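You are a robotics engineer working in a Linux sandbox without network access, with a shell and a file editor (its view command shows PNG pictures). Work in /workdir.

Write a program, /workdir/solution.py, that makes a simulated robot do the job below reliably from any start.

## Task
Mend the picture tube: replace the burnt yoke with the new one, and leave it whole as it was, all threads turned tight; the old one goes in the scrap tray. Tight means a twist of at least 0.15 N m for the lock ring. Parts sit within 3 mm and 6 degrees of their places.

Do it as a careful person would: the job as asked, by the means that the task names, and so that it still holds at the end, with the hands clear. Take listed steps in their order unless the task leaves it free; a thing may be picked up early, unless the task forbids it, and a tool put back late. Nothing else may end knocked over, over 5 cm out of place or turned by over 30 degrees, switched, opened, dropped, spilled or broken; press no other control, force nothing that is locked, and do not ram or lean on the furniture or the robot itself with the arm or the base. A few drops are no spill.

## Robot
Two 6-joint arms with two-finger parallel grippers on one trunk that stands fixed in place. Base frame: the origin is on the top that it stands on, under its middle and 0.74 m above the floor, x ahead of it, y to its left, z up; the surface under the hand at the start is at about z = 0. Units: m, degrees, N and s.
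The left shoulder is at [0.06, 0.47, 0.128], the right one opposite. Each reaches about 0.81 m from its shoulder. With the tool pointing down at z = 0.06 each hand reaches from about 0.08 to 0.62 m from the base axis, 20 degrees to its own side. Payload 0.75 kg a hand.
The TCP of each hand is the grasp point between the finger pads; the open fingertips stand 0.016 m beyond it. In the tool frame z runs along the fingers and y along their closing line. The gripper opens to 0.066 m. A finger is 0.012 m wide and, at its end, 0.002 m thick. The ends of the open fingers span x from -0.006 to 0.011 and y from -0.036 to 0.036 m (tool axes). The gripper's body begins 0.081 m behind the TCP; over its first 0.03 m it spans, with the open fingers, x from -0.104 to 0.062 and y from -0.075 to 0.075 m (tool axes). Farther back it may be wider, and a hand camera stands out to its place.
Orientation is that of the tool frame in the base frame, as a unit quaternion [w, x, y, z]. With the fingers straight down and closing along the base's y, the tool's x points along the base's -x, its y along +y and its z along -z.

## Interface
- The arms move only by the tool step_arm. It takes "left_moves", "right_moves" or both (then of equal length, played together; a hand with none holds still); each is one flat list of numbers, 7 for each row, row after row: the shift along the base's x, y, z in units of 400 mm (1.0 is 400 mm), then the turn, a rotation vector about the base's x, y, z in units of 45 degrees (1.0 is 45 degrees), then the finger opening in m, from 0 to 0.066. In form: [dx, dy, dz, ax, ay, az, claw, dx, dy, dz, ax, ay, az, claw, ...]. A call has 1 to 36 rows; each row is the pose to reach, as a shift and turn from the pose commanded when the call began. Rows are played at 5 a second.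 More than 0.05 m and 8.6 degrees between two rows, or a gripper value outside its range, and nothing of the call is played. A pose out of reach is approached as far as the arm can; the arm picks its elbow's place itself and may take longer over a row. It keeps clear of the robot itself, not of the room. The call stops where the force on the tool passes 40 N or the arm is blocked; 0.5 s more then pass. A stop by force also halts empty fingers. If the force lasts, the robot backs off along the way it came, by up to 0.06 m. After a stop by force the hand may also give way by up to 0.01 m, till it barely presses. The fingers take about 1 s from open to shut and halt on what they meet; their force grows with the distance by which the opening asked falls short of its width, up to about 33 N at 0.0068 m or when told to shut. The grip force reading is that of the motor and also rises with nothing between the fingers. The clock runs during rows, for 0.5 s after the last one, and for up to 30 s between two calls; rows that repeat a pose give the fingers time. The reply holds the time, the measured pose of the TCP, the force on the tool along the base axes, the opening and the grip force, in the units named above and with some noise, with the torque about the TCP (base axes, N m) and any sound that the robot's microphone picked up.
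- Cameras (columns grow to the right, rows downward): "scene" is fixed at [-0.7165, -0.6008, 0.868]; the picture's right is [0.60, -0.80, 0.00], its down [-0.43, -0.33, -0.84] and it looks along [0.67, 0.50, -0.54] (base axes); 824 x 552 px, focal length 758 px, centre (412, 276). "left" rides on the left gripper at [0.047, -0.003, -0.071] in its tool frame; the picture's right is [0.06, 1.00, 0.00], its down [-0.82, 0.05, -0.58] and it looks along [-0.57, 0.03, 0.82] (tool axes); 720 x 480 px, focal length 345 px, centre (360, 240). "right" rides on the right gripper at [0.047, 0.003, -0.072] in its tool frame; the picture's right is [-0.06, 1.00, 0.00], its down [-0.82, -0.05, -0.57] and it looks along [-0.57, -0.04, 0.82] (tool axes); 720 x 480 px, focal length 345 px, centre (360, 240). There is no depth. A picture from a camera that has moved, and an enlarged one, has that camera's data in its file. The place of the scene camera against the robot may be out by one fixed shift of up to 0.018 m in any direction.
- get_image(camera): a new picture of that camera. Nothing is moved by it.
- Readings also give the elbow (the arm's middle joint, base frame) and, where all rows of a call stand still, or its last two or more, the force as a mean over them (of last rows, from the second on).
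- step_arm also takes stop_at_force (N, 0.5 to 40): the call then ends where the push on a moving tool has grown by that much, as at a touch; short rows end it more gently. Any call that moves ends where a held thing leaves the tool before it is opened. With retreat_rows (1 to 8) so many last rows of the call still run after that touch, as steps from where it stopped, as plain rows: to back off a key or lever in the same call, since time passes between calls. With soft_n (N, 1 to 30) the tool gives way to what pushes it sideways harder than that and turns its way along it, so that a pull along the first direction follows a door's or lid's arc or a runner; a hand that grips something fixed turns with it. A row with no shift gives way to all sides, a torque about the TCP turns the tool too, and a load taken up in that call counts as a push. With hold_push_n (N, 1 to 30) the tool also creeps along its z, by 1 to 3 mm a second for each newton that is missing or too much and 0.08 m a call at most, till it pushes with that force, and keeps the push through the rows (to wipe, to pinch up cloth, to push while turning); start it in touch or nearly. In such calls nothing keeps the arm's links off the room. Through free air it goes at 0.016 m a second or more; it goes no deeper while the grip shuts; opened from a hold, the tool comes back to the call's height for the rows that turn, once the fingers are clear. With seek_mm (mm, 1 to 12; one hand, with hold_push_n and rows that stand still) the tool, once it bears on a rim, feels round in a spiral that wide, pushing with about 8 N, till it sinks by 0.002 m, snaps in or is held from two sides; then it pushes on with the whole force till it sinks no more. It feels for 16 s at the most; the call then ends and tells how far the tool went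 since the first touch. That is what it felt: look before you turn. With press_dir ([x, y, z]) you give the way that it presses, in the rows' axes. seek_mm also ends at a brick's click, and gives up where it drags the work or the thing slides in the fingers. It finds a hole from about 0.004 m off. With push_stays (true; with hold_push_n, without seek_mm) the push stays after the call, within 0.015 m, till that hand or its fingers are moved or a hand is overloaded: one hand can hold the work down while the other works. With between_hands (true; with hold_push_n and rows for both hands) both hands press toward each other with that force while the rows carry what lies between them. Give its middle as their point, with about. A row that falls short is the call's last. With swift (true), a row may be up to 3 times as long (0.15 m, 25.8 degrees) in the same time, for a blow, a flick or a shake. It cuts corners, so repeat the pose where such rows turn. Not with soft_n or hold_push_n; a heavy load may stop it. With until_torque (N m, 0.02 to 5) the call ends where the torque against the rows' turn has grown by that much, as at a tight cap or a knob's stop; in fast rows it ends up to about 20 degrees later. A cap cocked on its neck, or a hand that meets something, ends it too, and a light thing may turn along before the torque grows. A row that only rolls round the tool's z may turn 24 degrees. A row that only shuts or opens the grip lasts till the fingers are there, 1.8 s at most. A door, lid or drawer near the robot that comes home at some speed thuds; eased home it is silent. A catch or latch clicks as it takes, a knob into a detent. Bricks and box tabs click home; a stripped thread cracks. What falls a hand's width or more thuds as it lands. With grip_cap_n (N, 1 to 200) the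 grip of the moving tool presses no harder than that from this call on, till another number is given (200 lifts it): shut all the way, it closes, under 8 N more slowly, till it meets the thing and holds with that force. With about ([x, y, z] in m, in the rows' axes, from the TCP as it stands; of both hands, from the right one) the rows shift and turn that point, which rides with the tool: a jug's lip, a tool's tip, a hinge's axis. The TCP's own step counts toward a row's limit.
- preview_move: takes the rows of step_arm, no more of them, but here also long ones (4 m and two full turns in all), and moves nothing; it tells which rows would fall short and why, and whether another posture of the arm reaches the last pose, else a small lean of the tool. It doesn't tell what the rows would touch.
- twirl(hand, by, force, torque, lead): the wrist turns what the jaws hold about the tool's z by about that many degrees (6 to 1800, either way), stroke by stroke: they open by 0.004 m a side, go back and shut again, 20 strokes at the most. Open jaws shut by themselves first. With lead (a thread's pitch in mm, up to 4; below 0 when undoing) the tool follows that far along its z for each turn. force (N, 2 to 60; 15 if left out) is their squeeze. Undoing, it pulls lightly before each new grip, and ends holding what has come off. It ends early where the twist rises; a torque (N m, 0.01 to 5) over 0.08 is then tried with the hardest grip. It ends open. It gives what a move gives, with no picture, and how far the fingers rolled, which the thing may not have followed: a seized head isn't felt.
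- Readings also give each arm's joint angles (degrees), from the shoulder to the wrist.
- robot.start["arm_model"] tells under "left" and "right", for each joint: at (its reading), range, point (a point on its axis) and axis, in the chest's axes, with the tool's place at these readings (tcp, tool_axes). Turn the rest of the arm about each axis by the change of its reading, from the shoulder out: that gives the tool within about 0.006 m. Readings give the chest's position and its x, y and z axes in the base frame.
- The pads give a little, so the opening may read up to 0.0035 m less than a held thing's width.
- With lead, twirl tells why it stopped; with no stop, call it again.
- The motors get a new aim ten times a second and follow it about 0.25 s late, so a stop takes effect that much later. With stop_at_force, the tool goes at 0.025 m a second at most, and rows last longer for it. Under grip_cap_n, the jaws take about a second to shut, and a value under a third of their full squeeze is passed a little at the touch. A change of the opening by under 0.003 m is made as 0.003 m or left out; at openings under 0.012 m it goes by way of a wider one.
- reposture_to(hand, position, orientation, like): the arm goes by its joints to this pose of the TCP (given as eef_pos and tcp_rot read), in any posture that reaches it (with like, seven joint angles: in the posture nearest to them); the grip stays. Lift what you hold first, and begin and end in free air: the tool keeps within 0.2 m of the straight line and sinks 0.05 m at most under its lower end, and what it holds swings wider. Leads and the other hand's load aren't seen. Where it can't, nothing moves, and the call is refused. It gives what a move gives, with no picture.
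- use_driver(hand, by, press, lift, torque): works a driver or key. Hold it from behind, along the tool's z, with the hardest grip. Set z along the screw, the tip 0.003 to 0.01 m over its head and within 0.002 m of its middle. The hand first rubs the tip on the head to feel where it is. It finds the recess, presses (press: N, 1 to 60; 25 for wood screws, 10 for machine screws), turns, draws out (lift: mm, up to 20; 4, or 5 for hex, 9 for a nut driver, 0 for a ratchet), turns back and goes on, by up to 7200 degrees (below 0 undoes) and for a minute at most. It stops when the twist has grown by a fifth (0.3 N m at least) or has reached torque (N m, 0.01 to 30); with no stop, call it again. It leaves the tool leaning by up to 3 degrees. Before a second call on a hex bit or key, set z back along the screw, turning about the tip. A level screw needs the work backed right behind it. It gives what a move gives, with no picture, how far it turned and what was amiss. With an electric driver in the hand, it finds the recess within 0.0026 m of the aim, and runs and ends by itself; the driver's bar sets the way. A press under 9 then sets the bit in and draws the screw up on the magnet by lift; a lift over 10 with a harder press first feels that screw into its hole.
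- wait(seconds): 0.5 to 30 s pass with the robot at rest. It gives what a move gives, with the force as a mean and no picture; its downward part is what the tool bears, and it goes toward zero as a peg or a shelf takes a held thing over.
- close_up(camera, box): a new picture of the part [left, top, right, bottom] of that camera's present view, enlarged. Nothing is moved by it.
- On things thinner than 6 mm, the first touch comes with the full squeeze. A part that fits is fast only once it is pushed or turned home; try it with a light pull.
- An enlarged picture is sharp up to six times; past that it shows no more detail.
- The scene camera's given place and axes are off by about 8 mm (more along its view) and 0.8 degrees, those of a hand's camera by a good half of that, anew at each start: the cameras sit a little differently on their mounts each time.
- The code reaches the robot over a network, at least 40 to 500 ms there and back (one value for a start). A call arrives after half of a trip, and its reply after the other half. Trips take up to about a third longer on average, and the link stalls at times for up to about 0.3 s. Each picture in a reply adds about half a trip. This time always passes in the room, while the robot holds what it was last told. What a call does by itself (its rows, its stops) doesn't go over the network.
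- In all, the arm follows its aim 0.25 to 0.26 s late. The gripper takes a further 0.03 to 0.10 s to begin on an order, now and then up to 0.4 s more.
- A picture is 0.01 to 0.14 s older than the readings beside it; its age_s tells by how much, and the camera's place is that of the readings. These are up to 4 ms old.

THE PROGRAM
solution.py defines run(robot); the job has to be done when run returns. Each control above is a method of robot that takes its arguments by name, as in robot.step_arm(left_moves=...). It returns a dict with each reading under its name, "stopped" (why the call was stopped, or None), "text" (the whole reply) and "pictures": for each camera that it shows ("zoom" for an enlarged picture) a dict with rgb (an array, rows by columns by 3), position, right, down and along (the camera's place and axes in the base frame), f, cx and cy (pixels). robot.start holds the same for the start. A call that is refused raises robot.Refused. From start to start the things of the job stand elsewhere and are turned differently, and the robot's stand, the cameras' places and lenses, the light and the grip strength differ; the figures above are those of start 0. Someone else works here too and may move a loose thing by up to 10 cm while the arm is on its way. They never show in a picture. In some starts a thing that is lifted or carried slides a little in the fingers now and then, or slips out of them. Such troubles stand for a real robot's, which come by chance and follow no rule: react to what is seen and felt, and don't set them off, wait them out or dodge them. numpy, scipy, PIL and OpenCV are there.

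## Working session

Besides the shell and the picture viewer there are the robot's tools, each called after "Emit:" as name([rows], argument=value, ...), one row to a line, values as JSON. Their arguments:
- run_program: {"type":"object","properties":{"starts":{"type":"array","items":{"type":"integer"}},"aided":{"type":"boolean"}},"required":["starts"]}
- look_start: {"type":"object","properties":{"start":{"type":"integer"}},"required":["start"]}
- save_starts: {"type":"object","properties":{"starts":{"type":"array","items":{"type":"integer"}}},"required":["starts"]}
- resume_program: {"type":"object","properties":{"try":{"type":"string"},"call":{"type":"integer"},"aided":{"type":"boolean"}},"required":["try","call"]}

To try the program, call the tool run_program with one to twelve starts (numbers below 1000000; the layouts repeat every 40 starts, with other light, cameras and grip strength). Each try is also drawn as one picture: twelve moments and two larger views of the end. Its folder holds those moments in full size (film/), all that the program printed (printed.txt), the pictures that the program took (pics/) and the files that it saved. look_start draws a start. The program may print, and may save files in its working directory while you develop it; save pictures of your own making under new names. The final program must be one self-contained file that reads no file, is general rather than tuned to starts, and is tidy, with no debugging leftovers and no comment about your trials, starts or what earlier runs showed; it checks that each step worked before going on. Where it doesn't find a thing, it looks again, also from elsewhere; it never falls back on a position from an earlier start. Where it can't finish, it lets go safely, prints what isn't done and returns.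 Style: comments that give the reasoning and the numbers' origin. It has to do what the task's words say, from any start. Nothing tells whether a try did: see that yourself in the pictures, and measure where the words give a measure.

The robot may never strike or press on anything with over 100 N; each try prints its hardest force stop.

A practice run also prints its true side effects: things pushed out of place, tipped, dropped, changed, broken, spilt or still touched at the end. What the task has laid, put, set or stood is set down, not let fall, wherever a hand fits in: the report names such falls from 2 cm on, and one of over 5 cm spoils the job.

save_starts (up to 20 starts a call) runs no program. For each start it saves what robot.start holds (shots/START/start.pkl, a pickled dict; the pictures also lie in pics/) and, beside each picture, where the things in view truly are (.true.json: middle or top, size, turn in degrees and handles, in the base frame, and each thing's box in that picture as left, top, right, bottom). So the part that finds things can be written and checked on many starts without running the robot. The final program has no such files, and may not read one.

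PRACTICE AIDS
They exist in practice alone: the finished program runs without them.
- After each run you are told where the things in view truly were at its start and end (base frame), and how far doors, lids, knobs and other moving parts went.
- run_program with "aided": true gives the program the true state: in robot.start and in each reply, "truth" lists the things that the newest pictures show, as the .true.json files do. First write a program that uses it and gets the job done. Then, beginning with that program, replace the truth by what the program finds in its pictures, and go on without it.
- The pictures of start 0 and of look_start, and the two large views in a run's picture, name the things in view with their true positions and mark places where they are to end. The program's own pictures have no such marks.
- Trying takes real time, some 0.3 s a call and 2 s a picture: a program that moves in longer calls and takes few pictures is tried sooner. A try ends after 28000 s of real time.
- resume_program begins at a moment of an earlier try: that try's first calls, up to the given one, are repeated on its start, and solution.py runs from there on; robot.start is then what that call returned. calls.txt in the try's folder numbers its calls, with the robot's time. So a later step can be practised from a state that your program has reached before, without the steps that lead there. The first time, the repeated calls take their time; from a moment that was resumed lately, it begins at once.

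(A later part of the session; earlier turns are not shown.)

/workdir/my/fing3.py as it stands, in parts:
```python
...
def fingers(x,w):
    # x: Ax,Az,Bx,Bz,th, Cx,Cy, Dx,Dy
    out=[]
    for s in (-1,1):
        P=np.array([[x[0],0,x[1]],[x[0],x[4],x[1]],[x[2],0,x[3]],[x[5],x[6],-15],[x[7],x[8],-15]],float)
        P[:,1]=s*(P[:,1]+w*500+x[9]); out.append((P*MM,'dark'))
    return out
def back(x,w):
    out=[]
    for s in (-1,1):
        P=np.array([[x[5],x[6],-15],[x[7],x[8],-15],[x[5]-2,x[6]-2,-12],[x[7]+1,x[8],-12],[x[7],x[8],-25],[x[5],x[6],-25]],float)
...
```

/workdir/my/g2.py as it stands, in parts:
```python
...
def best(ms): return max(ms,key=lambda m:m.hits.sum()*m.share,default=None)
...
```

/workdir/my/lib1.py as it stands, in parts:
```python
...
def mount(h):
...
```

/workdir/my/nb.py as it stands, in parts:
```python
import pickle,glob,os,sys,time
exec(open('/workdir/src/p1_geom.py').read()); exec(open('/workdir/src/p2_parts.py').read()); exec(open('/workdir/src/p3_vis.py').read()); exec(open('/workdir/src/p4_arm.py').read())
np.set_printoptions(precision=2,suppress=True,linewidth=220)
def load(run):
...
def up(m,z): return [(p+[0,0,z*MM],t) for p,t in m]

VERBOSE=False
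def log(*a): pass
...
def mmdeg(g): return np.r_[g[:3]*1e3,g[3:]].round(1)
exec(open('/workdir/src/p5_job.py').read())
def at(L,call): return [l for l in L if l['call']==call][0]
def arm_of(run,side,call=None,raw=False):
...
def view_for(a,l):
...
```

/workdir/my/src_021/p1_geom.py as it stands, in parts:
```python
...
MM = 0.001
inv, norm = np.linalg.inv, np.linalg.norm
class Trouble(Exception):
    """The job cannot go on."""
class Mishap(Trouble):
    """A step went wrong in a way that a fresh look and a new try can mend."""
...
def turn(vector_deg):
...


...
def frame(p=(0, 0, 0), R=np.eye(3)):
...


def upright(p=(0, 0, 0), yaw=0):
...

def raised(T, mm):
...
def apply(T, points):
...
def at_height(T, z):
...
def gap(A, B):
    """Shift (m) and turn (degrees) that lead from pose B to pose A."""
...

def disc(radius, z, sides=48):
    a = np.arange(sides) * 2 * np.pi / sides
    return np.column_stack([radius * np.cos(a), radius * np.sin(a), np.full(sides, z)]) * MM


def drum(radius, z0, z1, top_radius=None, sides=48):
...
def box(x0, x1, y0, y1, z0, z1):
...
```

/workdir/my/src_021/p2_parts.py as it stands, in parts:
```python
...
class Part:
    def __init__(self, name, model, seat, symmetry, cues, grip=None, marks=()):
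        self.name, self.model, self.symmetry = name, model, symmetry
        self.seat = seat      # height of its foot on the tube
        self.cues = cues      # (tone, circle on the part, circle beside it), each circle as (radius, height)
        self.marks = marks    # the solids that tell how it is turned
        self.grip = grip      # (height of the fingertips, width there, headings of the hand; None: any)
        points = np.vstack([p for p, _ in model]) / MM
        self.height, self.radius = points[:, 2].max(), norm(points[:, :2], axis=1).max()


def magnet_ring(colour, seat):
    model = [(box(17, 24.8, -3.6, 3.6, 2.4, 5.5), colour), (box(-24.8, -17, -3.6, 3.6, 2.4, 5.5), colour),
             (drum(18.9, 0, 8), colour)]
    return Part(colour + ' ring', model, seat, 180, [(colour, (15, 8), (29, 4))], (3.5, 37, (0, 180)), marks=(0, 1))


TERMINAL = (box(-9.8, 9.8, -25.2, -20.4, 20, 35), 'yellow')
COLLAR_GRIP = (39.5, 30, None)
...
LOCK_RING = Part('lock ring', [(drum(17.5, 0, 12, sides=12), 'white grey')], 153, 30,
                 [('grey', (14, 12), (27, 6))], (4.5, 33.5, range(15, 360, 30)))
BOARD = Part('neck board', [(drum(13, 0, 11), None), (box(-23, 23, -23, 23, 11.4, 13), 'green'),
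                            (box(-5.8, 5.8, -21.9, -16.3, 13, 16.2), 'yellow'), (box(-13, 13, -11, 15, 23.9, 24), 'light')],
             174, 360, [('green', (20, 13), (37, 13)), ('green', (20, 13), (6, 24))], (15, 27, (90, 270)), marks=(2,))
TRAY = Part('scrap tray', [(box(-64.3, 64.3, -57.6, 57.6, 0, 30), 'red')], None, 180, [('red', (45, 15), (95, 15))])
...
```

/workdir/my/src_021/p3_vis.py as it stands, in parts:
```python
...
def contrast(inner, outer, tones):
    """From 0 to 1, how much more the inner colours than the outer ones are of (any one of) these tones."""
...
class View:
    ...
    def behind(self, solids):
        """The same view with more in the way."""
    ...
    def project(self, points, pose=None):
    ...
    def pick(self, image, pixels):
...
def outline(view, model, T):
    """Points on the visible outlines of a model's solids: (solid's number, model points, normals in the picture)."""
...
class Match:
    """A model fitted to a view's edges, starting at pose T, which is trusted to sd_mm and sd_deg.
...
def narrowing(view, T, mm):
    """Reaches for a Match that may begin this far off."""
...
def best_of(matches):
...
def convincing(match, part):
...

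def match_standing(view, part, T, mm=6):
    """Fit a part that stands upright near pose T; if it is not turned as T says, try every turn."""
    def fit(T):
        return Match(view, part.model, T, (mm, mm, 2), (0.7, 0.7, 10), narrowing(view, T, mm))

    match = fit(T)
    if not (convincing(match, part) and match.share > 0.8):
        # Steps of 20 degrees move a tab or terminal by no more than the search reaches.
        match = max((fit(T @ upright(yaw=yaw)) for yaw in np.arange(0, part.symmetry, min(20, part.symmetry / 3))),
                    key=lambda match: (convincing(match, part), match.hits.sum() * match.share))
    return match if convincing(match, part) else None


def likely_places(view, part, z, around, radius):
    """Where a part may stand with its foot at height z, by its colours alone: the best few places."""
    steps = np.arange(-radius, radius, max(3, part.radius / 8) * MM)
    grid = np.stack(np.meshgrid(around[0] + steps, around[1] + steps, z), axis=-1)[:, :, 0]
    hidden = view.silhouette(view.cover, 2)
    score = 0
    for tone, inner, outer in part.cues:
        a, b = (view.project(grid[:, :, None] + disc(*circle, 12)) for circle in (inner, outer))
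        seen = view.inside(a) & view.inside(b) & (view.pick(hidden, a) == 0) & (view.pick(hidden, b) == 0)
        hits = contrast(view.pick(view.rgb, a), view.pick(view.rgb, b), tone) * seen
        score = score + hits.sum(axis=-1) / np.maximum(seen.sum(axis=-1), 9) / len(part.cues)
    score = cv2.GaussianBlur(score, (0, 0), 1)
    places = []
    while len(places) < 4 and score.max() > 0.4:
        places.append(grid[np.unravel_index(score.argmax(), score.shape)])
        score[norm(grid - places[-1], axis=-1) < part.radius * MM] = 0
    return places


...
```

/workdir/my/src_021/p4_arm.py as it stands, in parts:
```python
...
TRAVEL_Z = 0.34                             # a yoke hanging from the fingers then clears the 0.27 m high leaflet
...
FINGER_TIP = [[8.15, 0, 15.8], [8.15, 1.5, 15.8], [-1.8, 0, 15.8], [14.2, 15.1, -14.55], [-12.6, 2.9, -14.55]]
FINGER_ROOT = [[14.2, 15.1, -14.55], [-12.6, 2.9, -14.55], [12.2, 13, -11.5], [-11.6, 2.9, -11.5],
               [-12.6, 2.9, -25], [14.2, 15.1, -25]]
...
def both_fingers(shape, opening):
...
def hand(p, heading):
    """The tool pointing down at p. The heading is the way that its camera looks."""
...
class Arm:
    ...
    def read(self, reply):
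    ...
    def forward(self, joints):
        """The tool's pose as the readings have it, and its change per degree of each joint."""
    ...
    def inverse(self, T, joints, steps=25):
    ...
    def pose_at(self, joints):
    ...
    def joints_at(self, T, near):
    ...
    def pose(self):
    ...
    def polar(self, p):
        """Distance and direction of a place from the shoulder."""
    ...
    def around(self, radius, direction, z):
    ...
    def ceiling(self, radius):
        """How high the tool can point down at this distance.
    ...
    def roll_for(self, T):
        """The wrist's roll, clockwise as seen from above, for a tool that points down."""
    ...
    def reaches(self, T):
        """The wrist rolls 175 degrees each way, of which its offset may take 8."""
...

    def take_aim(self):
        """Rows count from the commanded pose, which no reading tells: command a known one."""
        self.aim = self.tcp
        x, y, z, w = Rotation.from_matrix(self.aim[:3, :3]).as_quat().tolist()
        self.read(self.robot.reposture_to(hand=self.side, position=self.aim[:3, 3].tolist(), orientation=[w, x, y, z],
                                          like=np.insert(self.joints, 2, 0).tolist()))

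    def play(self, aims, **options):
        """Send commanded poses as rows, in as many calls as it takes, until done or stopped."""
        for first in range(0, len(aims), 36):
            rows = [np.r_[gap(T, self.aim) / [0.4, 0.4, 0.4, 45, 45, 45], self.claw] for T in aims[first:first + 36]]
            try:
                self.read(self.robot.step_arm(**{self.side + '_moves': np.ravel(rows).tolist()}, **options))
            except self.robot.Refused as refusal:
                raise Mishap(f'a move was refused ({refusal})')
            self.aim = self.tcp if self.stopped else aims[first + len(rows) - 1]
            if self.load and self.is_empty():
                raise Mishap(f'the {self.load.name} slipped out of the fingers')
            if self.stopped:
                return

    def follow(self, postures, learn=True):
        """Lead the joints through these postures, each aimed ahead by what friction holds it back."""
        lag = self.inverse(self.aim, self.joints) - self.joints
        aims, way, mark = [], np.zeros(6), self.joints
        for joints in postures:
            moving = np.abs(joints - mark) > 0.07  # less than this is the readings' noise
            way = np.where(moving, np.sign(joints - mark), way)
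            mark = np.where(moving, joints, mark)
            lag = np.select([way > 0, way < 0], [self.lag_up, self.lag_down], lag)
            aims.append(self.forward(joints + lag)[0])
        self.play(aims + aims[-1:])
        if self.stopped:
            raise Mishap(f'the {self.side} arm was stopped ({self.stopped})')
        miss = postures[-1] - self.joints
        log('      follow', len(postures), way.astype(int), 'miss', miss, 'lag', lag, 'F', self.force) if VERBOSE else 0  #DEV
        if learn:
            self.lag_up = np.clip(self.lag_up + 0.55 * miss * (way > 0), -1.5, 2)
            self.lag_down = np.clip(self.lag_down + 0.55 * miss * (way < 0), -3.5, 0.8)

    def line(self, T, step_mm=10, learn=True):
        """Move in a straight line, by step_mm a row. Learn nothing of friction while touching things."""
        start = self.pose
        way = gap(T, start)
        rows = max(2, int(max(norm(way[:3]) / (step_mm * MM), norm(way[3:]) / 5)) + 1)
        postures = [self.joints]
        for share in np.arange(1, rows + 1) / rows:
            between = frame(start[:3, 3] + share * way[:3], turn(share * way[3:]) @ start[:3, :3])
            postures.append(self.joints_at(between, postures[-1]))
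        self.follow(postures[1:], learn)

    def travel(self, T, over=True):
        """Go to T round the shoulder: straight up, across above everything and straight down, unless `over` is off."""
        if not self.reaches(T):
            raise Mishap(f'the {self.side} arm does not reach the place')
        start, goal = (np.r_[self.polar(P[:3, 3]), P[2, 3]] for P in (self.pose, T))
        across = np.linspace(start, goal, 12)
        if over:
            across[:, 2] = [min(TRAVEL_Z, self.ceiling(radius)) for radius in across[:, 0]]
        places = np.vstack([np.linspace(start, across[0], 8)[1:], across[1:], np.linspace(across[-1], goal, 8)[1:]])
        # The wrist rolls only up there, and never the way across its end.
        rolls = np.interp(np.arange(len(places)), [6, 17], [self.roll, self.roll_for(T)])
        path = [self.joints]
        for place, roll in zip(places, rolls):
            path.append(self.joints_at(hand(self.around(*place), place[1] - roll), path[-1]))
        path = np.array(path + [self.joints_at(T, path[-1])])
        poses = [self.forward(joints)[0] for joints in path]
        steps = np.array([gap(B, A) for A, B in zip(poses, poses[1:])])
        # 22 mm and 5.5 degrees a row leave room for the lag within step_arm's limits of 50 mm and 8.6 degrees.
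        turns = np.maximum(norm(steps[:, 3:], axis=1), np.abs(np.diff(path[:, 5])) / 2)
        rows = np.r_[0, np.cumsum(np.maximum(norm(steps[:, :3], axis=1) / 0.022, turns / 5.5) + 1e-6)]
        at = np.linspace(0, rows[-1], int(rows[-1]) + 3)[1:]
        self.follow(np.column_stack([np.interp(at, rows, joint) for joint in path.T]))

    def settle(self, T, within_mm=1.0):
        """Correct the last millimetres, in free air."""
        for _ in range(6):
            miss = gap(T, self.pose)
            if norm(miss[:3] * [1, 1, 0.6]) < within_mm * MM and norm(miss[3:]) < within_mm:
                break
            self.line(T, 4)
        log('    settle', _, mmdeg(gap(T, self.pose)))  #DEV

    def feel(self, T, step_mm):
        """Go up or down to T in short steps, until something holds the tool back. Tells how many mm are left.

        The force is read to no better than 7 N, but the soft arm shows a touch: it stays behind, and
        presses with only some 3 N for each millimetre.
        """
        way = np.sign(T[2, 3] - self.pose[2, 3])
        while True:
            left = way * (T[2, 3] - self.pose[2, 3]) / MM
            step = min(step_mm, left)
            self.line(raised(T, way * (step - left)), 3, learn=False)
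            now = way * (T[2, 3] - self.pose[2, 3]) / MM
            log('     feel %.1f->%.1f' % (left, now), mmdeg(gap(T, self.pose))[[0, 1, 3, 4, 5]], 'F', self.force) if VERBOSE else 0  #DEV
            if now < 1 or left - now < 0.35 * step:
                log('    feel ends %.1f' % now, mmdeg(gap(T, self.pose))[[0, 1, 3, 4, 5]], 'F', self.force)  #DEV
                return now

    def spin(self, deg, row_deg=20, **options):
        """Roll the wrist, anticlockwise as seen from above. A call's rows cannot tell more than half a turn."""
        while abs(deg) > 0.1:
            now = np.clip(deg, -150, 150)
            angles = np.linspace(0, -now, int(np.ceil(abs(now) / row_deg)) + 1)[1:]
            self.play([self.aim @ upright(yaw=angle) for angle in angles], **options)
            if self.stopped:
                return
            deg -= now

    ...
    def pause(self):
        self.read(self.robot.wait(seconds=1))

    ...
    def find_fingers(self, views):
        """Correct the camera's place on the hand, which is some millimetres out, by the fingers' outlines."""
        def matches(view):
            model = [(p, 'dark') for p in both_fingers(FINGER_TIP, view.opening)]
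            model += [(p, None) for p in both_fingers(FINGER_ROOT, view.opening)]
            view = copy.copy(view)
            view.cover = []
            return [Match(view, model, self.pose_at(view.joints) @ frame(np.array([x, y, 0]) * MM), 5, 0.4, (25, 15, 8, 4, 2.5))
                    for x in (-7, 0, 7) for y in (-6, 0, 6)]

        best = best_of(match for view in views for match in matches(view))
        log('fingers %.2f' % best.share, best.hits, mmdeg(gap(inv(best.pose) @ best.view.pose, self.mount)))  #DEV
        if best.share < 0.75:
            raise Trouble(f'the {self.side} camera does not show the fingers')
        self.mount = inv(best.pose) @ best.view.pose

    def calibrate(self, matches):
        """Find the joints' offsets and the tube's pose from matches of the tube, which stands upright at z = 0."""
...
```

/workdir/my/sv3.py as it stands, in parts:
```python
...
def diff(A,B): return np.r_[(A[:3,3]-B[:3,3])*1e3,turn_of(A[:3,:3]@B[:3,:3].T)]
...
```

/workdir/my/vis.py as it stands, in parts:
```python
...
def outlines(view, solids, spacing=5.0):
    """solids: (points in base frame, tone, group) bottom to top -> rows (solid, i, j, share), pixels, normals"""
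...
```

```bash
cd /workdir && python3 - <<'E'
import re
def sub(f,a,b,n=1):
    s=open(f).read(); assert s.count(a)>=1,(f,a); assert n==0 or s.count(a)==n,(f,a,s.count(a)); open(f,'w').write(s.replace(a,b))
def between(f,a,b,new):
    s=open(f).read(); i=s.index(a); j=s.index(b,i); open(f,'w').write(s[:i]+new+s[j:])
P='src/p4_arm.py'
between(P,"    def follow(self","    def line(self",'''    def follow(self, postures, learn=True):
        """Lead the joints through these postures, each aimed ahead by what friction holds it back."""
        lag = self.inverse(self.aim, self.joints) - self.joints
        aims, way, mark = [], np.zeros(6), self.joints
        for joints in postures:
            moving = np.abs(joints - mark) > 0.07  # less than this is the readings' noise
            way = np.where(moving, np.sign(joints - mark), way)
            mark = np.where(moving, joints, mark)
            lag = np.select([way > 0, way < 0], [self.lag_up, self.lag_down], lag)
            aims.append(self.forward(joints + lag)[0])
        self.play(aims + aims[-1:])
        if self.stopped:
            raise Mishap(f'the {self.side} arm was stopped ({self.stopped})')
        miss = postures[-1] - self.joints
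        log('      follow', len(postures), way.astype(int), 'miss', miss, 'lag', lag, 'F', self.force) if VERBOSE else 0  #DEV
        if np.abs(miss).max() > 7:
            # Far more than friction explains: the arm has held back, to keep clear of the trunk.
            self.take_aim()
            raise Mishap(f'the {self.side} arm did not get through')
        if learn:
            self.lag_up = np.clip(self.lag_up + 0.55 * miss * (way > 0), -1.5, 2)
            self.lag_down = np.clip(self.lag_down + 0.55 * miss * (way < 0), -3.5, 0.8)

    def relax(self):
        """Stop pressing: aim so that each joint is in the middle of its friction. It then stays put when the fingers open."""
        self.play([self.forward(self.joints + (self.lag_up + self.lag_down) / 2)[0]] * 2)

''')
between(P,"    def travel(self","    def settle(self",'''    def route(self, T, floor, bend):
        """Tool poses that lead round the shoulder from above here to above T, as low as `floor` allows.

        A bend above 1 leaves the change of reach till late, one below 1 makes it early.
        """
        (r0, a0), (r1, a1) = self.polar(self.pose[:3, 3]), self.polar(T[:3, 3])
        shares = np.linspace(0, 1, 30)
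        radii, directions = r0 + (r1 - r0) * shares ** bend, a0 + (a1 - a0) * shares
        # The wrist never rolls the way across its end.
        rolls = self.roll + (self.roll_for(T) - self.roll) * shares
        poses = [hand(self.around(r, a, 0), a - roll) for r, a, roll in zip(radii, directions, rolls)]
        needs = np.array([max(floor(P), min(self.pose[2, 3], T[2, 3])) for P in poses])
        excess = np.maximum(needs - TRAVEL_Z, 0).sum()
        needs[[0, -1]] = np.maximum(needs[[0, -1]], [self.pose[2, 3], T[2, 3]])
        # Climb and sink by no more than 3 to 1. A degree of roll counts as a millimetre.
        along = np.cumsum([0] + [norm(gap(B, A) * [1, 1, 1, MM, MM, MM]) for A, B in zip(poses, poses[1:])])
        heights = np.max(np.minimum(needs, TRAVEL_Z) - 3 * np.abs(along - along[:, None]), axis=1)
        heights = np.minimum(heights, [self.ceiling(radius) for radius in radii])
        return [at_height(P, z) for P, z in zip(poses, heights)], excess + heights.mean() + 0.03 * (bend != 1)

    def travel(self, T, floor=lambda T: TRAVEL_Z):
        """Go to T: straight up, across, and straight down. `floor` tells how high the tool must be in each pose."""
        if not self.reaches(T):
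            raise Mishap(f'the {self.side} arm does not reach the place')
        across = min((self.route(T, floor, bend) for bend in (1, 0.4, 2.5)), key=lambda route: route[1])[0]
        path = [self.joints]
        for P in straight(self.pose, across[0], 8) + across[1:] + straight(across[-1], T, 8):
            path.append(self.joints_at(P, path[-1]))
        path = np.array(path)
        poses = [self.forward(joints)[0] for joints in path]
        steps = np.array([gap(B, A) for A, B in zip(poses, poses[1:])])
        # 22 mm and 5.5 degrees a row leave room for the lag within step_arm's limits of 50 mm and 8.6 degrees.
        turns = np.maximum(norm(steps[:, 3:], axis=1), np.abs(np.diff(path[:, 5])) / 2)
        rows = np.r_[0, np.cumsum(np.maximum(norm(steps[:, :3], axis=1) / 0.022, turns / 5.5) + 1e-6)]
        at = np.linspace(0, rows[-1], int(rows[-1]) + 3)[1:]
        self.follow(np.column_stack([np.interp(at, rows, joint) for joint in path.T]))

''')
between(P,"        start = self.pose\n        way = gap(T, start)","        self.follow(postures[1:], learn)",'''        way = gap(T, self.pose)
        postures = [self.joints]
        for between in straight(self.pose, T, max(2, int(max(norm(way[:3]) / (step_mm * MM), norm(way[3:]) / 5)) + 1)):
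            postures.append(self.joints_at(between, postures[-1]))
''')
between(P,"    def feel(self","    def spin(self",'''    def feel(self, T, step_mm):
        """Go up or down to T in short steps, until something holds the tool back. Tells how many mm are left.

        The soft arm presses with only some 4 N for each millimetre that it stays behind. Friction alone
        reads as up to 5 N on the way down and 9 N on the way up. It may also stall a step or two, till
        its lag is learnt.
        """
        way = np.sign(T[2, 3] - self.pose[2, 3])
        lags, stalls = (self.lag_up, self.lag_down), 0
        while True:
            left = way * (T[2, 3] - self.pose[2, 3]) / MM
            step = min(step_mm, left)
            self.line(raised(T, way * (step - left)), 3)
            now = way * (T[2, 3] - self.pose[2, 3]) / MM
            log('     feel %.1f->%.1f' % (left, now), mmdeg(gap(T, self.pose))[[0, 1, 3, 4, 5]], 'F', self.force) if VERBOSE else 0  #DEV
            stalls = stalls + 1 if left - now < 0.35 * step else 0
            if now < 1 or stalls > 2 or (left - now < 0.7 * step and -way * self.force[2] > (14 if way > 0 else 8)):
                log('    feel ends %.1f' % now, mmdeg(gap(T, self.pose))[[0, 1, 3, 4, 5]], 'F', self.force)  #DEV
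                self.lag_up, self.lag_down = lags  # what a touch has taught is not friction
                return now

''')
sub(P,'''                    for x in (-7, 0, 7) for y in (-6, 0, 6)]''','''                    for x in (-7, 0, 7) for y in (-6, 0, 6) for z in (-8, 0, 8)]''')
sub(P,"np.array([x, y, 0]) * MM), 5, 0.4","np.array([x, y, z]) * MM), 5, 0.4")
sub(P,"if best.share < 0.75:","if best.share < 0.9:")
sub(P,'''        self.read(self.robot.reposture_to(hand=self.side, position=self.aim[:3, 3].tolist(), orientation=[w, x, y, z],
                                          like=np.insert(self.joints, 2, 0).tolist()))
''','''        self.call('reposture_to', hand=self.side, position=self.aim[:3, 3].tolist(), orientation=[w, x, y, z],
                  like=np.insert(self.joints, 2, 0).tolist())
''')
sub(P,'''            try:
                self.read(self.robot.step_arm(**{self.side + '_moves': np.ravel(rows).tolist()}, **options))
            except self.robot.Refused as refusal:
                raise Mishap(f'a move was refused ({refusal})')
''','''            self.call('step_arm', **{self.side + '_moves': np.ravel(rows).tolist()}, **options)
''')
sub(P,'''    def take_aim(self):''','''    def call(self, control, **arguments):
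        try:
            self.read(getattr(self.robot, control)(**arguments))
        except self.robot.Refused as refusal:
            raise Mishap(f'a move was refused ({refusal})')

    def take_aim(self):''')
sub(P,"self.read(self.robot.wait(seconds=1))","self.call('wait', seconds=1)")
sub('src/p1_geom.py','''def disc(radius''','''def straight(A, B, steps):
    """Poses that lead evenly from A to B, without A itself."""
    way = gap(B, A)
    return [frame(A[:3, 3] + share * way[:3], turn(share * way[3:]) @ A[:3, :3]) for share in np.arange(1, steps + 1) / steps]


def disc(radius''')
E
cat > my/h5.py <<'E'
exec(open('/workdir/my/nb.py').read())
import multiprocessing
def one(k):
    R,side=k; a=arm_of(R,side,raw=True); L=[l for l in load(R) if l['side']==side][:6]; M=a.mount.copy()
    rng=np.random.default_rng(abs(hash(k))%999); a.mount=frame(rng.uniform(-11,11,3)*MM)@M; t=time.time()
    try: a.find_fingers([view_for(a,l) for l in L])
    except Trouble as e: return k,e
    return R[9:],side,mmdeg(gap(a.mount,M)),round(time.time()-t)
with multiprocessing.Pool(2) as p:
    for r in p.map(one,[(R,s) for R in sorted(glob.glob('runs/021_*')) for s in ('right','left')]): print(*r)
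E
python3 my/h5.py | tr -s ' '
```

```text
start1 right [-0.1 -0.1 0.1 -0. 0.1 -0. ] 5
start1 left [ 0. 0. -0.2 0. 0. -0. ] 4
start10 right [ 0. 0.1 -0. 0. 0. 0. ] 4
start10 left [ 0. -0.1 0. -0. -0. -0. ] 4
start13 right [ 0.2 0.2 0.1 0. -0.2 0.1] 4
start13 left [-0. -0.1 0.1 -0. -0. -0.1] 4
('runs/021_start14', 'right') the right camera does not show the fingers
start14 left [-0. -0.1 -0. -0.1 0. -0. ] 4
start15 right [ 0.1 0.1 0.1 0.1 -0.1 0. ] 4
start15 left [ 0. -0.2 0.1 -0.1 -0.1 -0.1] 4
start16 right [ 0.1 0.1 0.1 0.1 -0.1 0. ] 4
start16 left [-0. -0. -0. -0. 0. 0.] 4
start2 right [ 0.1 0.1 0.1 0. -0.1 0. ] 4
start2 left [-0. -0.1 -0. -0. 0. -0. ] 4
start22 right [ 0. 0.1 -0. 0. -0. 0.1] 4
start22 left [-0.1 -0. 0. -0. 0. -0. ] 4
start24 right [-0.2 0.1 -0. 0.1 0.1 -0. ] 4
start24 left [ 0. -0.1 -0. -0. -0. -0. ] 4
('runs/021_start3', 'right') the right camera does not show the fingers
start3 left [-0.1 0. 0. 0. 0.1 0. ] 4
start36 right [ 0. 0.1 -0. 0.1 0. 0. ] 5
start36 left [ 0.1 -0.1 -0. -0. -0.1 -0. ] 4
start9 right [-0.1 0.1 0. -0. 0.1 0. ] 4
start9 left [ 0. -0.1 0.1 -0. -0. -0. ] 5
```

```bash
cd /workdir && cat > my/ed.py <<'E'
def sub(f,a,b,n=1):
    s=open(f).read(); assert s.count(a)>=1,(f,a); assert n==0 or s.count(a)==n,(f,a,s.count(a)); open(f,'w').write(s.replace(a,b))
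def between(f,a,b,new):
    s=open(f).read(); assert s.count(a)==1,(f,a,s.count(a)); i=s.index(a); j=s.index(b,i); open(f,'w').write(s[:i]+new+s[j:])
P1,P2,P3,P4,P5=['/workdir/src/'+n for n in('p1_geom.py','p2_parts.py','p3_vis.py','p4_arm.py','p5_job.py')]
E
python3 - <<'E'
exec(open('/workdir/my/ed.py').read())
between(P4,"    def find_fingers(self","    def calibrate(self",'''    def find_fingers(self, views):
        """Correct the camera's place on the hand, which may be 15 mm out, by the fingers' outlines."""
        # Each pixel's brightest value in these views shows the dark fingers on a light ground. Lifting the
        # darkest values wipes out the edges within the fingers.
        view = copy.copy(views[0])
        view.rgb, view.cover = np.max([view.rgb for view in views], axis=0), []
        view.rgb = np.maximum(view.rgb, 0.3 * np.percentile(view.rgb, 75))
        model = [(p, 'dark') for p in both_fingers(FINGER_TIP, view.opening)]
        model += [(p, None) for p in both_fingers(FINGER_ROOT, view.opening)]
        steps = np.array([-12, -4, 4, 12]) * MM
        best = best_of(Match(view, model, self.pose_at(view.joints) @ frame([x, y, z]), 8, 0.4, (35, 25, 15, 8, 4, 2.5))
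                       for x in steps for y in steps for z in steps)
        log('fingers %.2f' % best.share, best.hits, mmdeg(gap(inv(best.pose) @ best.view.pose, self.mount)))  #DEV
        if best.share < 0.8:
            raise Trouble(f'the {self.side} camera does not show the fingers')
        self.mount = inv(best.pose) @ best.view.pose

''')
E
sed -i 's/uniform(-11,11,3)/uniform(-17,17,3)/; s/^import multi/def log(*a): LAST[:]=a[:2]\nLAST=[]\nimport multi/; s/,round(time.time()-t)/,round(time.time()-t),*LAST/' my/h5.py; python3 my/h5.py | tr -s ' '
```

```text
start1 right [-0.1 -0. -0.2 -0. 0.1 0. ] 2 fingers 1.00 [48 46 0 0]
start1 left [ 0.1 -0.1 -0.4 0. 0. -0. ] 2 fingers 1.00 [37 38 0 0]
start10 right [ 0.1 0.1 -0.3 0. 0. 0. ] 2 fingers 1.00 [39 39 0 0]
start10 left [ 0. -0.1 -0.2 -0. -0. -0. ] 2 fingers 1.00 [44 44 0 0]
start13 right [ 0.2 0.2 -0.1 0. -0.2 0.1] 3 fingers 1.00 [47 50 0 0]
start13 left [ 0.1 -0.1 -0.2 -0. -0. -0. ] 2 fingers 1.00 [46 45 0 0]
start14 right [ 0. 0.1 -0.3 0. 0. 0. ] 2 fingers 1.00 [41 39 0 0]
start14 left [ 0. -0.1 -0.3 -0.1 0. -0. ] 2 fingers 1.00 [44 42 0 0]
start15 right [ 0.2 0.1 -0.2 0. -0.1 0. ] 2 fingers 1.00 [45 44 0 0]
start15 left [ 0.1 -0.2 -0.1 -0.1 -0.1 -0.1] 2 fingers 1.00 [49 49 0 0]
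start16 right [ 0.1 0.1 -0.1 0.1 -0.1 0. ] 2 fingers 1.00 [48 47 0 0]
start16 left [-0. -0.1 -0.2 -0.1 0.1 0. ] 2 fingers 1.00 [43 44 0 0]
start2 right [ 0.1 0.1 -0.1 0. -0.1 0. ] 2 fingers 1.00 [48 50 0 0]
start2 left [ 0. -0. -0.3 -0. 0. -0. ] 2 fingers 1.00 [43 41 0 0]
start22 right [ 0.1 0.1 -0.2 0. -0. 0.1] 2 fingers 1.00 [42 42 0 0]
start22 left [-0. -0.1 -0.2 -0. 0. -0. ] 2 fingers 1.00 [48 49 0 0]
start24 right [-0.1 0.1 -0.4 0. 0.1 0. ] 2 fingers 1.00 [41 39 0 0]
start24 left [ 0.1 -0.1 -0.2 -0.1 0. -0. ] 2 fingers 1.00 [42 43 0 0]
start3 right [ 6.8 0.2 -19.4 0. -0.1 0. ] 2 fingers 1.00 [37 37 0 0]
start3 left [-0. 0. -0.2 0. 0.1 0. ] 2 fingers 1.00 [53 50 0 0]
start36 right [ 0. 0.1 -0.2 0.1 0. 0. ] 2 fingers 1.00 [40 45 0 0]
start36 left [ 0.2 -0.1 -0.2 -0. -0.1 -0. ] 2 fingers 1.00 [41 40 0 0]
start9 right [-0.1 0.1 -0.2 -0. 0.1 0. ] 2 fingers 1.00 [40 41 0 0]
start9 left [ 0.1 -0.1 -0.2 -0. -0. -0. ] 2 fingers 1.00 [40 40 0 0]
```

```bash
cd /workdir && python3 - <<'E'
exec(open('/workdir/my/ed.py').read())
between(P2,"TERMINAL = ","RINGS = ",'''# The terminal block's top is its only face that shows yellow from every side.
TERMINAL = [(box(-9.8, 9.8, -25.2, -20.4, 20, 34.9), None), (box(-9.8, 9.8, -25.2, -20.4, 34.9, 35), 'yellow')]
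# By the flange, clear of the terminal block, or else by the collar, which leaves less room for error in height.
YOKE_GRIPS = [(31, 43, [*range(60, 121, 15), *range(240, 301, 15)]), (40, 30, range(0, 360, 15))]
BURNT_YOKE = Part('burnt yoke', [(drum(28, 0, 5), 'dark'), *TERMINAL, (drum(21.5, 35.2, 38), 'dark wood'),
                                 (disc(15, 44), 'light'), (disc(10.85, 44), 'black')],
                  85, 360, [('dark', (17, 38), (42, 10))], YOKE_GRIPS, marks=(2,))
NEW_YOKE = Part('new yoke', [(drum(27.6, 5, 33, 16), 'copper'), *TERMINAL, (drum(21.5, 35.2, 38), 'light'),
                             (disc(15, 44), 'bright'), (disc(10.85, 44), 'black')],
                85, 360, [('black', (6, 44), (15, 44)), ('copper', (24, 8), (38, 0))], YOKE_GRIPS, marks=(2,))
''')
sub(P2,"cues, grip=None, marks","cues, grips=(), marks")
sub(P2,"        self.grip = grip      # (height of the fingertips, width there, headings of the hand; None: any)","        self.grips = grips    # (height of the fingertips, width there, headings of the hand), the best first")
sub(P2,"(3.5, 37, (0, 180))","[(3.5, 37, (0, 180))]")
sub(P2,"(4.5, 33.5, range(15, 360, 30))","[(4.5, 33.5, range(15, 360, 30))]")
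sub(P2,"(15, 27, (90, 270))","[(15.5, 27, (90, 270))]")
between(P3,"def match_standing(","def likely_places(",'''def slid(view, model, T, mm):
    """T slid level, by up to so much, to where the model's outlines have the most contrast: (from 0 to 1, pose)."""
    steps = np.linspace(-mm, mm, 2 * int(mm / 2) + 1) * MM
    shifts = np.array([[x, y, 0] for x in steps for y in steps])
    across = max(2, 1.5 * MM * view.f / norm(T[:3, 3] - view.pose[:3, 3]))
    scores = [np.zeros((len(shifts), 1))]
    for k, P, N in outline(view, model, T):
        at, step = view.project(apply(T, P[::2]) + shifts[:, None]), across * N[::2]
        scores.append(contrast(view.pick(view.rgb, at - step), view.pick(view.rgb, at + step), model[k][1]))
    scores = np.hstack(scores).mean(axis=1)
    return scores.max(), frame(shifts[scores.argmax()]) @ T


def match_standing(view, part, T, mm=14):
    """Fit a part that stands upright within so many mm of pose T; if it is not turned as T says, try every turn."""
    def fit(T):
        return Match(view, part.model, T, (4, 4, 2), (0.7, 0.7, 10), narrowing(view, T, 4))

    match = fit(slid(view, part.model, T, mm)[1])
    if not (convincing(match, part) and match.share > 0.8):
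        # Steps of 15 degrees move a tab or terminal by no more than the search reaches.
        turns = [slid(view, part.model, T @ upright(yaw=yaw), mm) for yaw in np.arange(0, part.symmetry, min(15, part.symmetry / 3))]
        match = max((fit(T) for _, T in sorted(turns, key=lambda turned: -turned[0])[:6]),
                    key=lambda match: (convincing(match, part), match.hits.sum() * match.share))
    return match if convincing(match, part) else None


''')
E
time python3 my/reg.py yoke,ring,board
```

```text
blue ring near 14 none [] bad [] sd 0.8
blue ring far 22 none [('10', 289)] bad [] sd 0.9
burnt yoke near 17 none [] bad [] sd 0.7
burnt yoke far 38 none [('1', 400), ('10', 328), ('10', 399), ('10', 428), ('13', 330), ('13', 363), ('13', 388), ('13', 437), ('16', 318), ('22', 273), ('24', 312), ('24', 341), ('24', 408), ('24', 458), ('24', 492)] bad [('1', 546, -16), ('16', 584, -13), ('36', 258, -15)] sd 1.4
green ring near 19 none [] bad [] sd 1.2
green ring far 12 none [('22', 221), ('36', 224)] bad [] sd 0.7
lock ring near 24 none [] bad [('16', 459, 8), ('24', 278, 14), ('24', 281, -15)] sd 2.5
lock ring far 12 none [] bad [('1', 318, -11), ('10', 257, -7), ('13', 407, 8), ('15', 190, 13), ('22', 332, -11), ('22', 334, -13), ('22', 336, -12), ('24', 427, 14), ('36', 328, -10), ('36', 330, -9)] sd 1.5
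neck board near 12 none [] bad [] sd 0.7
neck board far 26 none [] bad [] sd 1.9
new yoke near 19 none [('10', 162), ('24', 162)] bad [] sd 0.5
new yoke far 33 none [('1', 255), ('14', 71), ('15', 225), ('2', 55), ('2', 57), ('2', 59), ('22', 221), ('22', 284), ('24', 57), ('36', 282), ('36', 284)] bad [('14', 290, 13), ('24', 53, -24), ('9', 258, 12), ('9', 274, 13), ('9', 282, 11)] sd 1.7
red ring near 11 none [] bad [] sd 0.4
red ring far 9 none [('10', 257), ('22', 221)] bad [] sd 0.6
real	1m17.334s
user	2m20.773s
sys	0m1.695s
```

```bash
cd /workdir && ls && wc -l src/*.py && cat src/p1_geom.py src/p2_parts.py
```

```text
__pycache__
my
pics
runs
shots
solution.py
src
start0
   51 src/dev.py
  105 src/p1_geom.py
   69 src/p2_parts.py
  263 src/p3_vis.py
  341 src/p4_arm.py
  642 src/p5_job.py
   51 src/x1.py
   22 src/x2.py
 1544 total
import copy

import cv2
import numpy as np
from scipy.optimize import least_squares
from scipy.spatial.transform import Rotation

MM = 0.001
inv, norm = np.linalg.inv, np.linalg.norm


class Trouble(Exception):
    """The job cannot go on."""


class Mishap(Trouble):
    """A step went wrong in a way that a fresh look and a new try can mend."""


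# ---------------------------------------------------------------- geometry

def turn(vector_deg):
    return Rotation.from_rotvec(vector_deg, degrees=True).as_matrix()


def turn_of(R):
    return Rotation.from_matrix(R).as_rotvec(degrees=True)


def frame(p=(0, 0, 0), R=np.eye(3)):
    T = np.eye(4)
    T[:3, :3], T[:3, 3] = R, p
    return T


def upright(p=(0, 0, 0), yaw=0):
    return frame(p, turn([0, 0, yaw]))


def raised(T, mm):
    return frame([0, 0, mm * MM]) @ T


def about(point, R):
    return frame(point - R @ point, R)


def apply(T, points):
    return np.asarray(points) @ T[:3, :3].T + T[:3, 3]


def at_height(T, z):
    return frame([T[0, 3], T[1, 3], z], T[:3, :3])


def toward(deg):
    return np.array([np.cos(np.radians(deg)), np.sin(np.radians(deg)), 0])


def yaw_of(T):
    return np.degrees(np.arctan2(T[1, 0] - T[0, 1], T[0, 0] + T[1, 1]))


def tilt_of(T):
    return np.degrees(np.arccos(np.clip(T[2, 2], -1, 1)))


def wrap(deg, period=360):
    return (deg + period / 2) % period - period / 2


def gap(A, B):
    """Shift (m) and turn (degrees) that lead from pose B to pose A."""
    return np.r_[A[:3, 3] - B[:3, 3], turn_of(A[:3, :3] @ B[:3, :3].T)]


def straight(A, B, steps):
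    """Poses that lead evenly from A to B, without A itself."""
    way = gap(B, A)
    return [frame(A[:3, 3] + share * way[:3], turn(share * way[3:]) @ A[:3, :3]) for share in np.arange(1, steps + 1) / steps]


def disc(radius, z, sides=48):
    a = np.arange(sides) * 2 * np.pi / sides
    return np.column_stack([radius * np.cos(a), radius * np.sin(a), np.full(sides, z)]) * MM


def drum(radius, z0, z1, top_radius=None, sides=48):
    return np.vstack([disc(radius, z0, sides), disc(top_radius or radius, z1, sides)])


def box(x0, x1, y0, y1, z0, z1):
    return np.array([[x, y, z] for x in (x0, x1) for y in (y0, y1) for z in (z0, z1)]) * MM


def screen_outline(a, b, power, z):
    """A superellipse, the shape of the tube's rim."""
    unit = disc(1, 0, 64)[:, :2] / MM
    unit /= np.sum(np.abs(unit) ** power, axis=1, keepdims=True) ** (1 / power)
    return np.column_stack([unit * [a, b], np.full(len(unit), z)]) * MM


def placed(model, T):
    return [(apply(T, points), tone) for points, tone in model]


# ---------------------------------------------------------------- the things

# A model is a list of convex solids from the bottom up, each with the tone that sets it off from what is
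# behind it (None: it only hides things). Sizes are in mm, measured in pictures. Every part has its foot
# at z = 0 and sits on the tube unturned, the tabs along x and the yellow terminals toward -y.

class Part:
    def __init__(self, name, model, seat, symmetry, cues, grips=(), marks=()):
        self.name, self.model, self.symmetry = name, model, symmetry
        self.seat = seat      # height of its foot on the tube
        self.cues = cues      # (tone, circle on the part, circle beside it), each circle as (radius, height)
        self.marks = marks    # the solids that tell how it is turned
        self.grips = grips    # (height of the fingertips, width there, headings of the hand), the best first
        points = np.vstack([p for p, _ in model]) / MM
        self.height, self.radius = points[:, 2].max(), norm(points[:, :2], axis=1).max()


def magnet_ring(colour, seat):
    model = [(box(17, 24.8, -3.6, 3.6, 2.4, 5.5), colour), (box(-24.8, -17, -3.6, 3.6, 2.4, 5.5), colour),
             (drum(18.9, 0, 8), colour)]
    return Part(colour + ' ring', model, seat, 180, [(colour, (15, 8), (29, 4))], [(3.5, 37, (0, 180))], marks=(0, 1))


# The terminal block's top is its only face that shows yellow from every side.
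TERMINAL = [(box(-9.8, 9.8, -25.2, -20.4, 20, 34.9), None), (box(-9.8, 9.8, -25.2, -20.4, 34.9, 35), 'yellow')]
# By the flange, clear of the terminal block, or else by the collar, which leaves less room for error in height.
YOKE_GRIPS = [(31, 43, [*range(60, 121, 15), *range(240, 301, 15)]), (40, 30, range(0, 360, 15))]
BURNT_YOKE = Part('burnt yoke', [(drum(28, 0, 5), 'dark'), *TERMINAL, (drum(21.5, 35.2, 38), 'dark wood'),
                                 (disc(15, 44), 'light'), (disc(10.85, 44), 'black')],
                  85, 360, [('dark', (17, 38), (42, 10))], YOKE_GRIPS, marks=(2,))
NEW_YOKE = Part('new yoke', [(drum(27.6, 5, 33, 16), 'copper'), *TERMINAL, (drum(21.5, 35.2, 38), 'light'),
                             (disc(15, 44), 'bright'), (disc(10.85, 44), 'black')],
                85, 360, [('black', (6, 44), (15, 44)), ('copper', (24, 8), (38, 0))], YOKE_GRIPS, marks=(2,))
RINGS = [magnet_ring('red', 129), magnet_ring('green', 137), magnet_ring('blue', 145)]
LOCK_RING = Part('lock ring', [(drum(17.5, 0, 12, sides=12), 'white grey')], 153, 30,
                 [('grey', (14, 12), (27, 6))], [(4.5, 33.5, range(15, 360, 30))])
BOARD = Part('neck board', [(drum(13, 0, 11), None), (box(-23, 23, -23, 23, 11.4, 13), 'green'),
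                            (box(-5.8, 5.8, -21.9, -16.3, 13, 16.2), 'yellow'), (box(-13, 13, -11, 15, 23.9, 24), 'light')],
             174, 360, [('green', (20, 13), (37, 13)), ('green', (20, 13), (6, 24))], [(15.5, 27, (90, 270))], marks=(2,))
TRAY = Part('scrap tray', [(box(-64.3, 64.3, -57.6, 57.6, 0, 30), 'red')], None, 180, [('red', (45, 15), (95, 15))])
TRAY_FLOOR = 4

STAND = ([(box(-100, 100, -85.2, 85.2, 0, 10), 'wood')]
         + [(apply(upright([75 * x * MM, 61 * y * MM, 0], 45 * x * y), box(-12, 12, -7, 7, 10, 40)), None)
            for x in (-1, 1) for y in (-1, 1)]
         + [(np.vstack([screen_outline(71.25, 56.2, 5.26, 42), disc(30, 85)]), 'dark')])
NECK_TOP = 184


def neck_above(z):
    """The glass from this height up, with the pin base and its key."""
    return [(np.vstack([drum(10.4, z, 169.6), disc(8, 174)]), None),
            (np.vstack([drum(6.85, 174, 181.7), disc(4.5, NECK_TOP)]), 'black'),
            (box(-1.8, 1.8, -8.5, -6, 174, 180.6), 'white')]


def tube_model(parts, unsure=None):
    """The tube with these parts on it. A part that may not sit right only hides things."""
    model = STAND + [(points, None if part is unsure else tone)
                     for part in parts for points, tone in placed(part.model, raised(np.eye(4), part.seat))]
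    return model if BOARD in parts else model + neck_above(max([85] + [p.seat + p.height for p in parts]))



OLD_STACK = [BURNT_YOKE, *RINGS, LOCK_RING, BOARD]
NEW_STACK = [NEW_YOKE, *RINGS, LOCK_RING, BOARD]
TUBE = Part('picture tube', tube_model(OLD_STACK), None, 360, [('dark', (45, 55), (135, 0)), ('wood', (84, 10), (135, 0))],
            marks=[k for k, (_, tone) in enumerate(tube_model(OLD_STACK)) if tone == 'yellow'])
```

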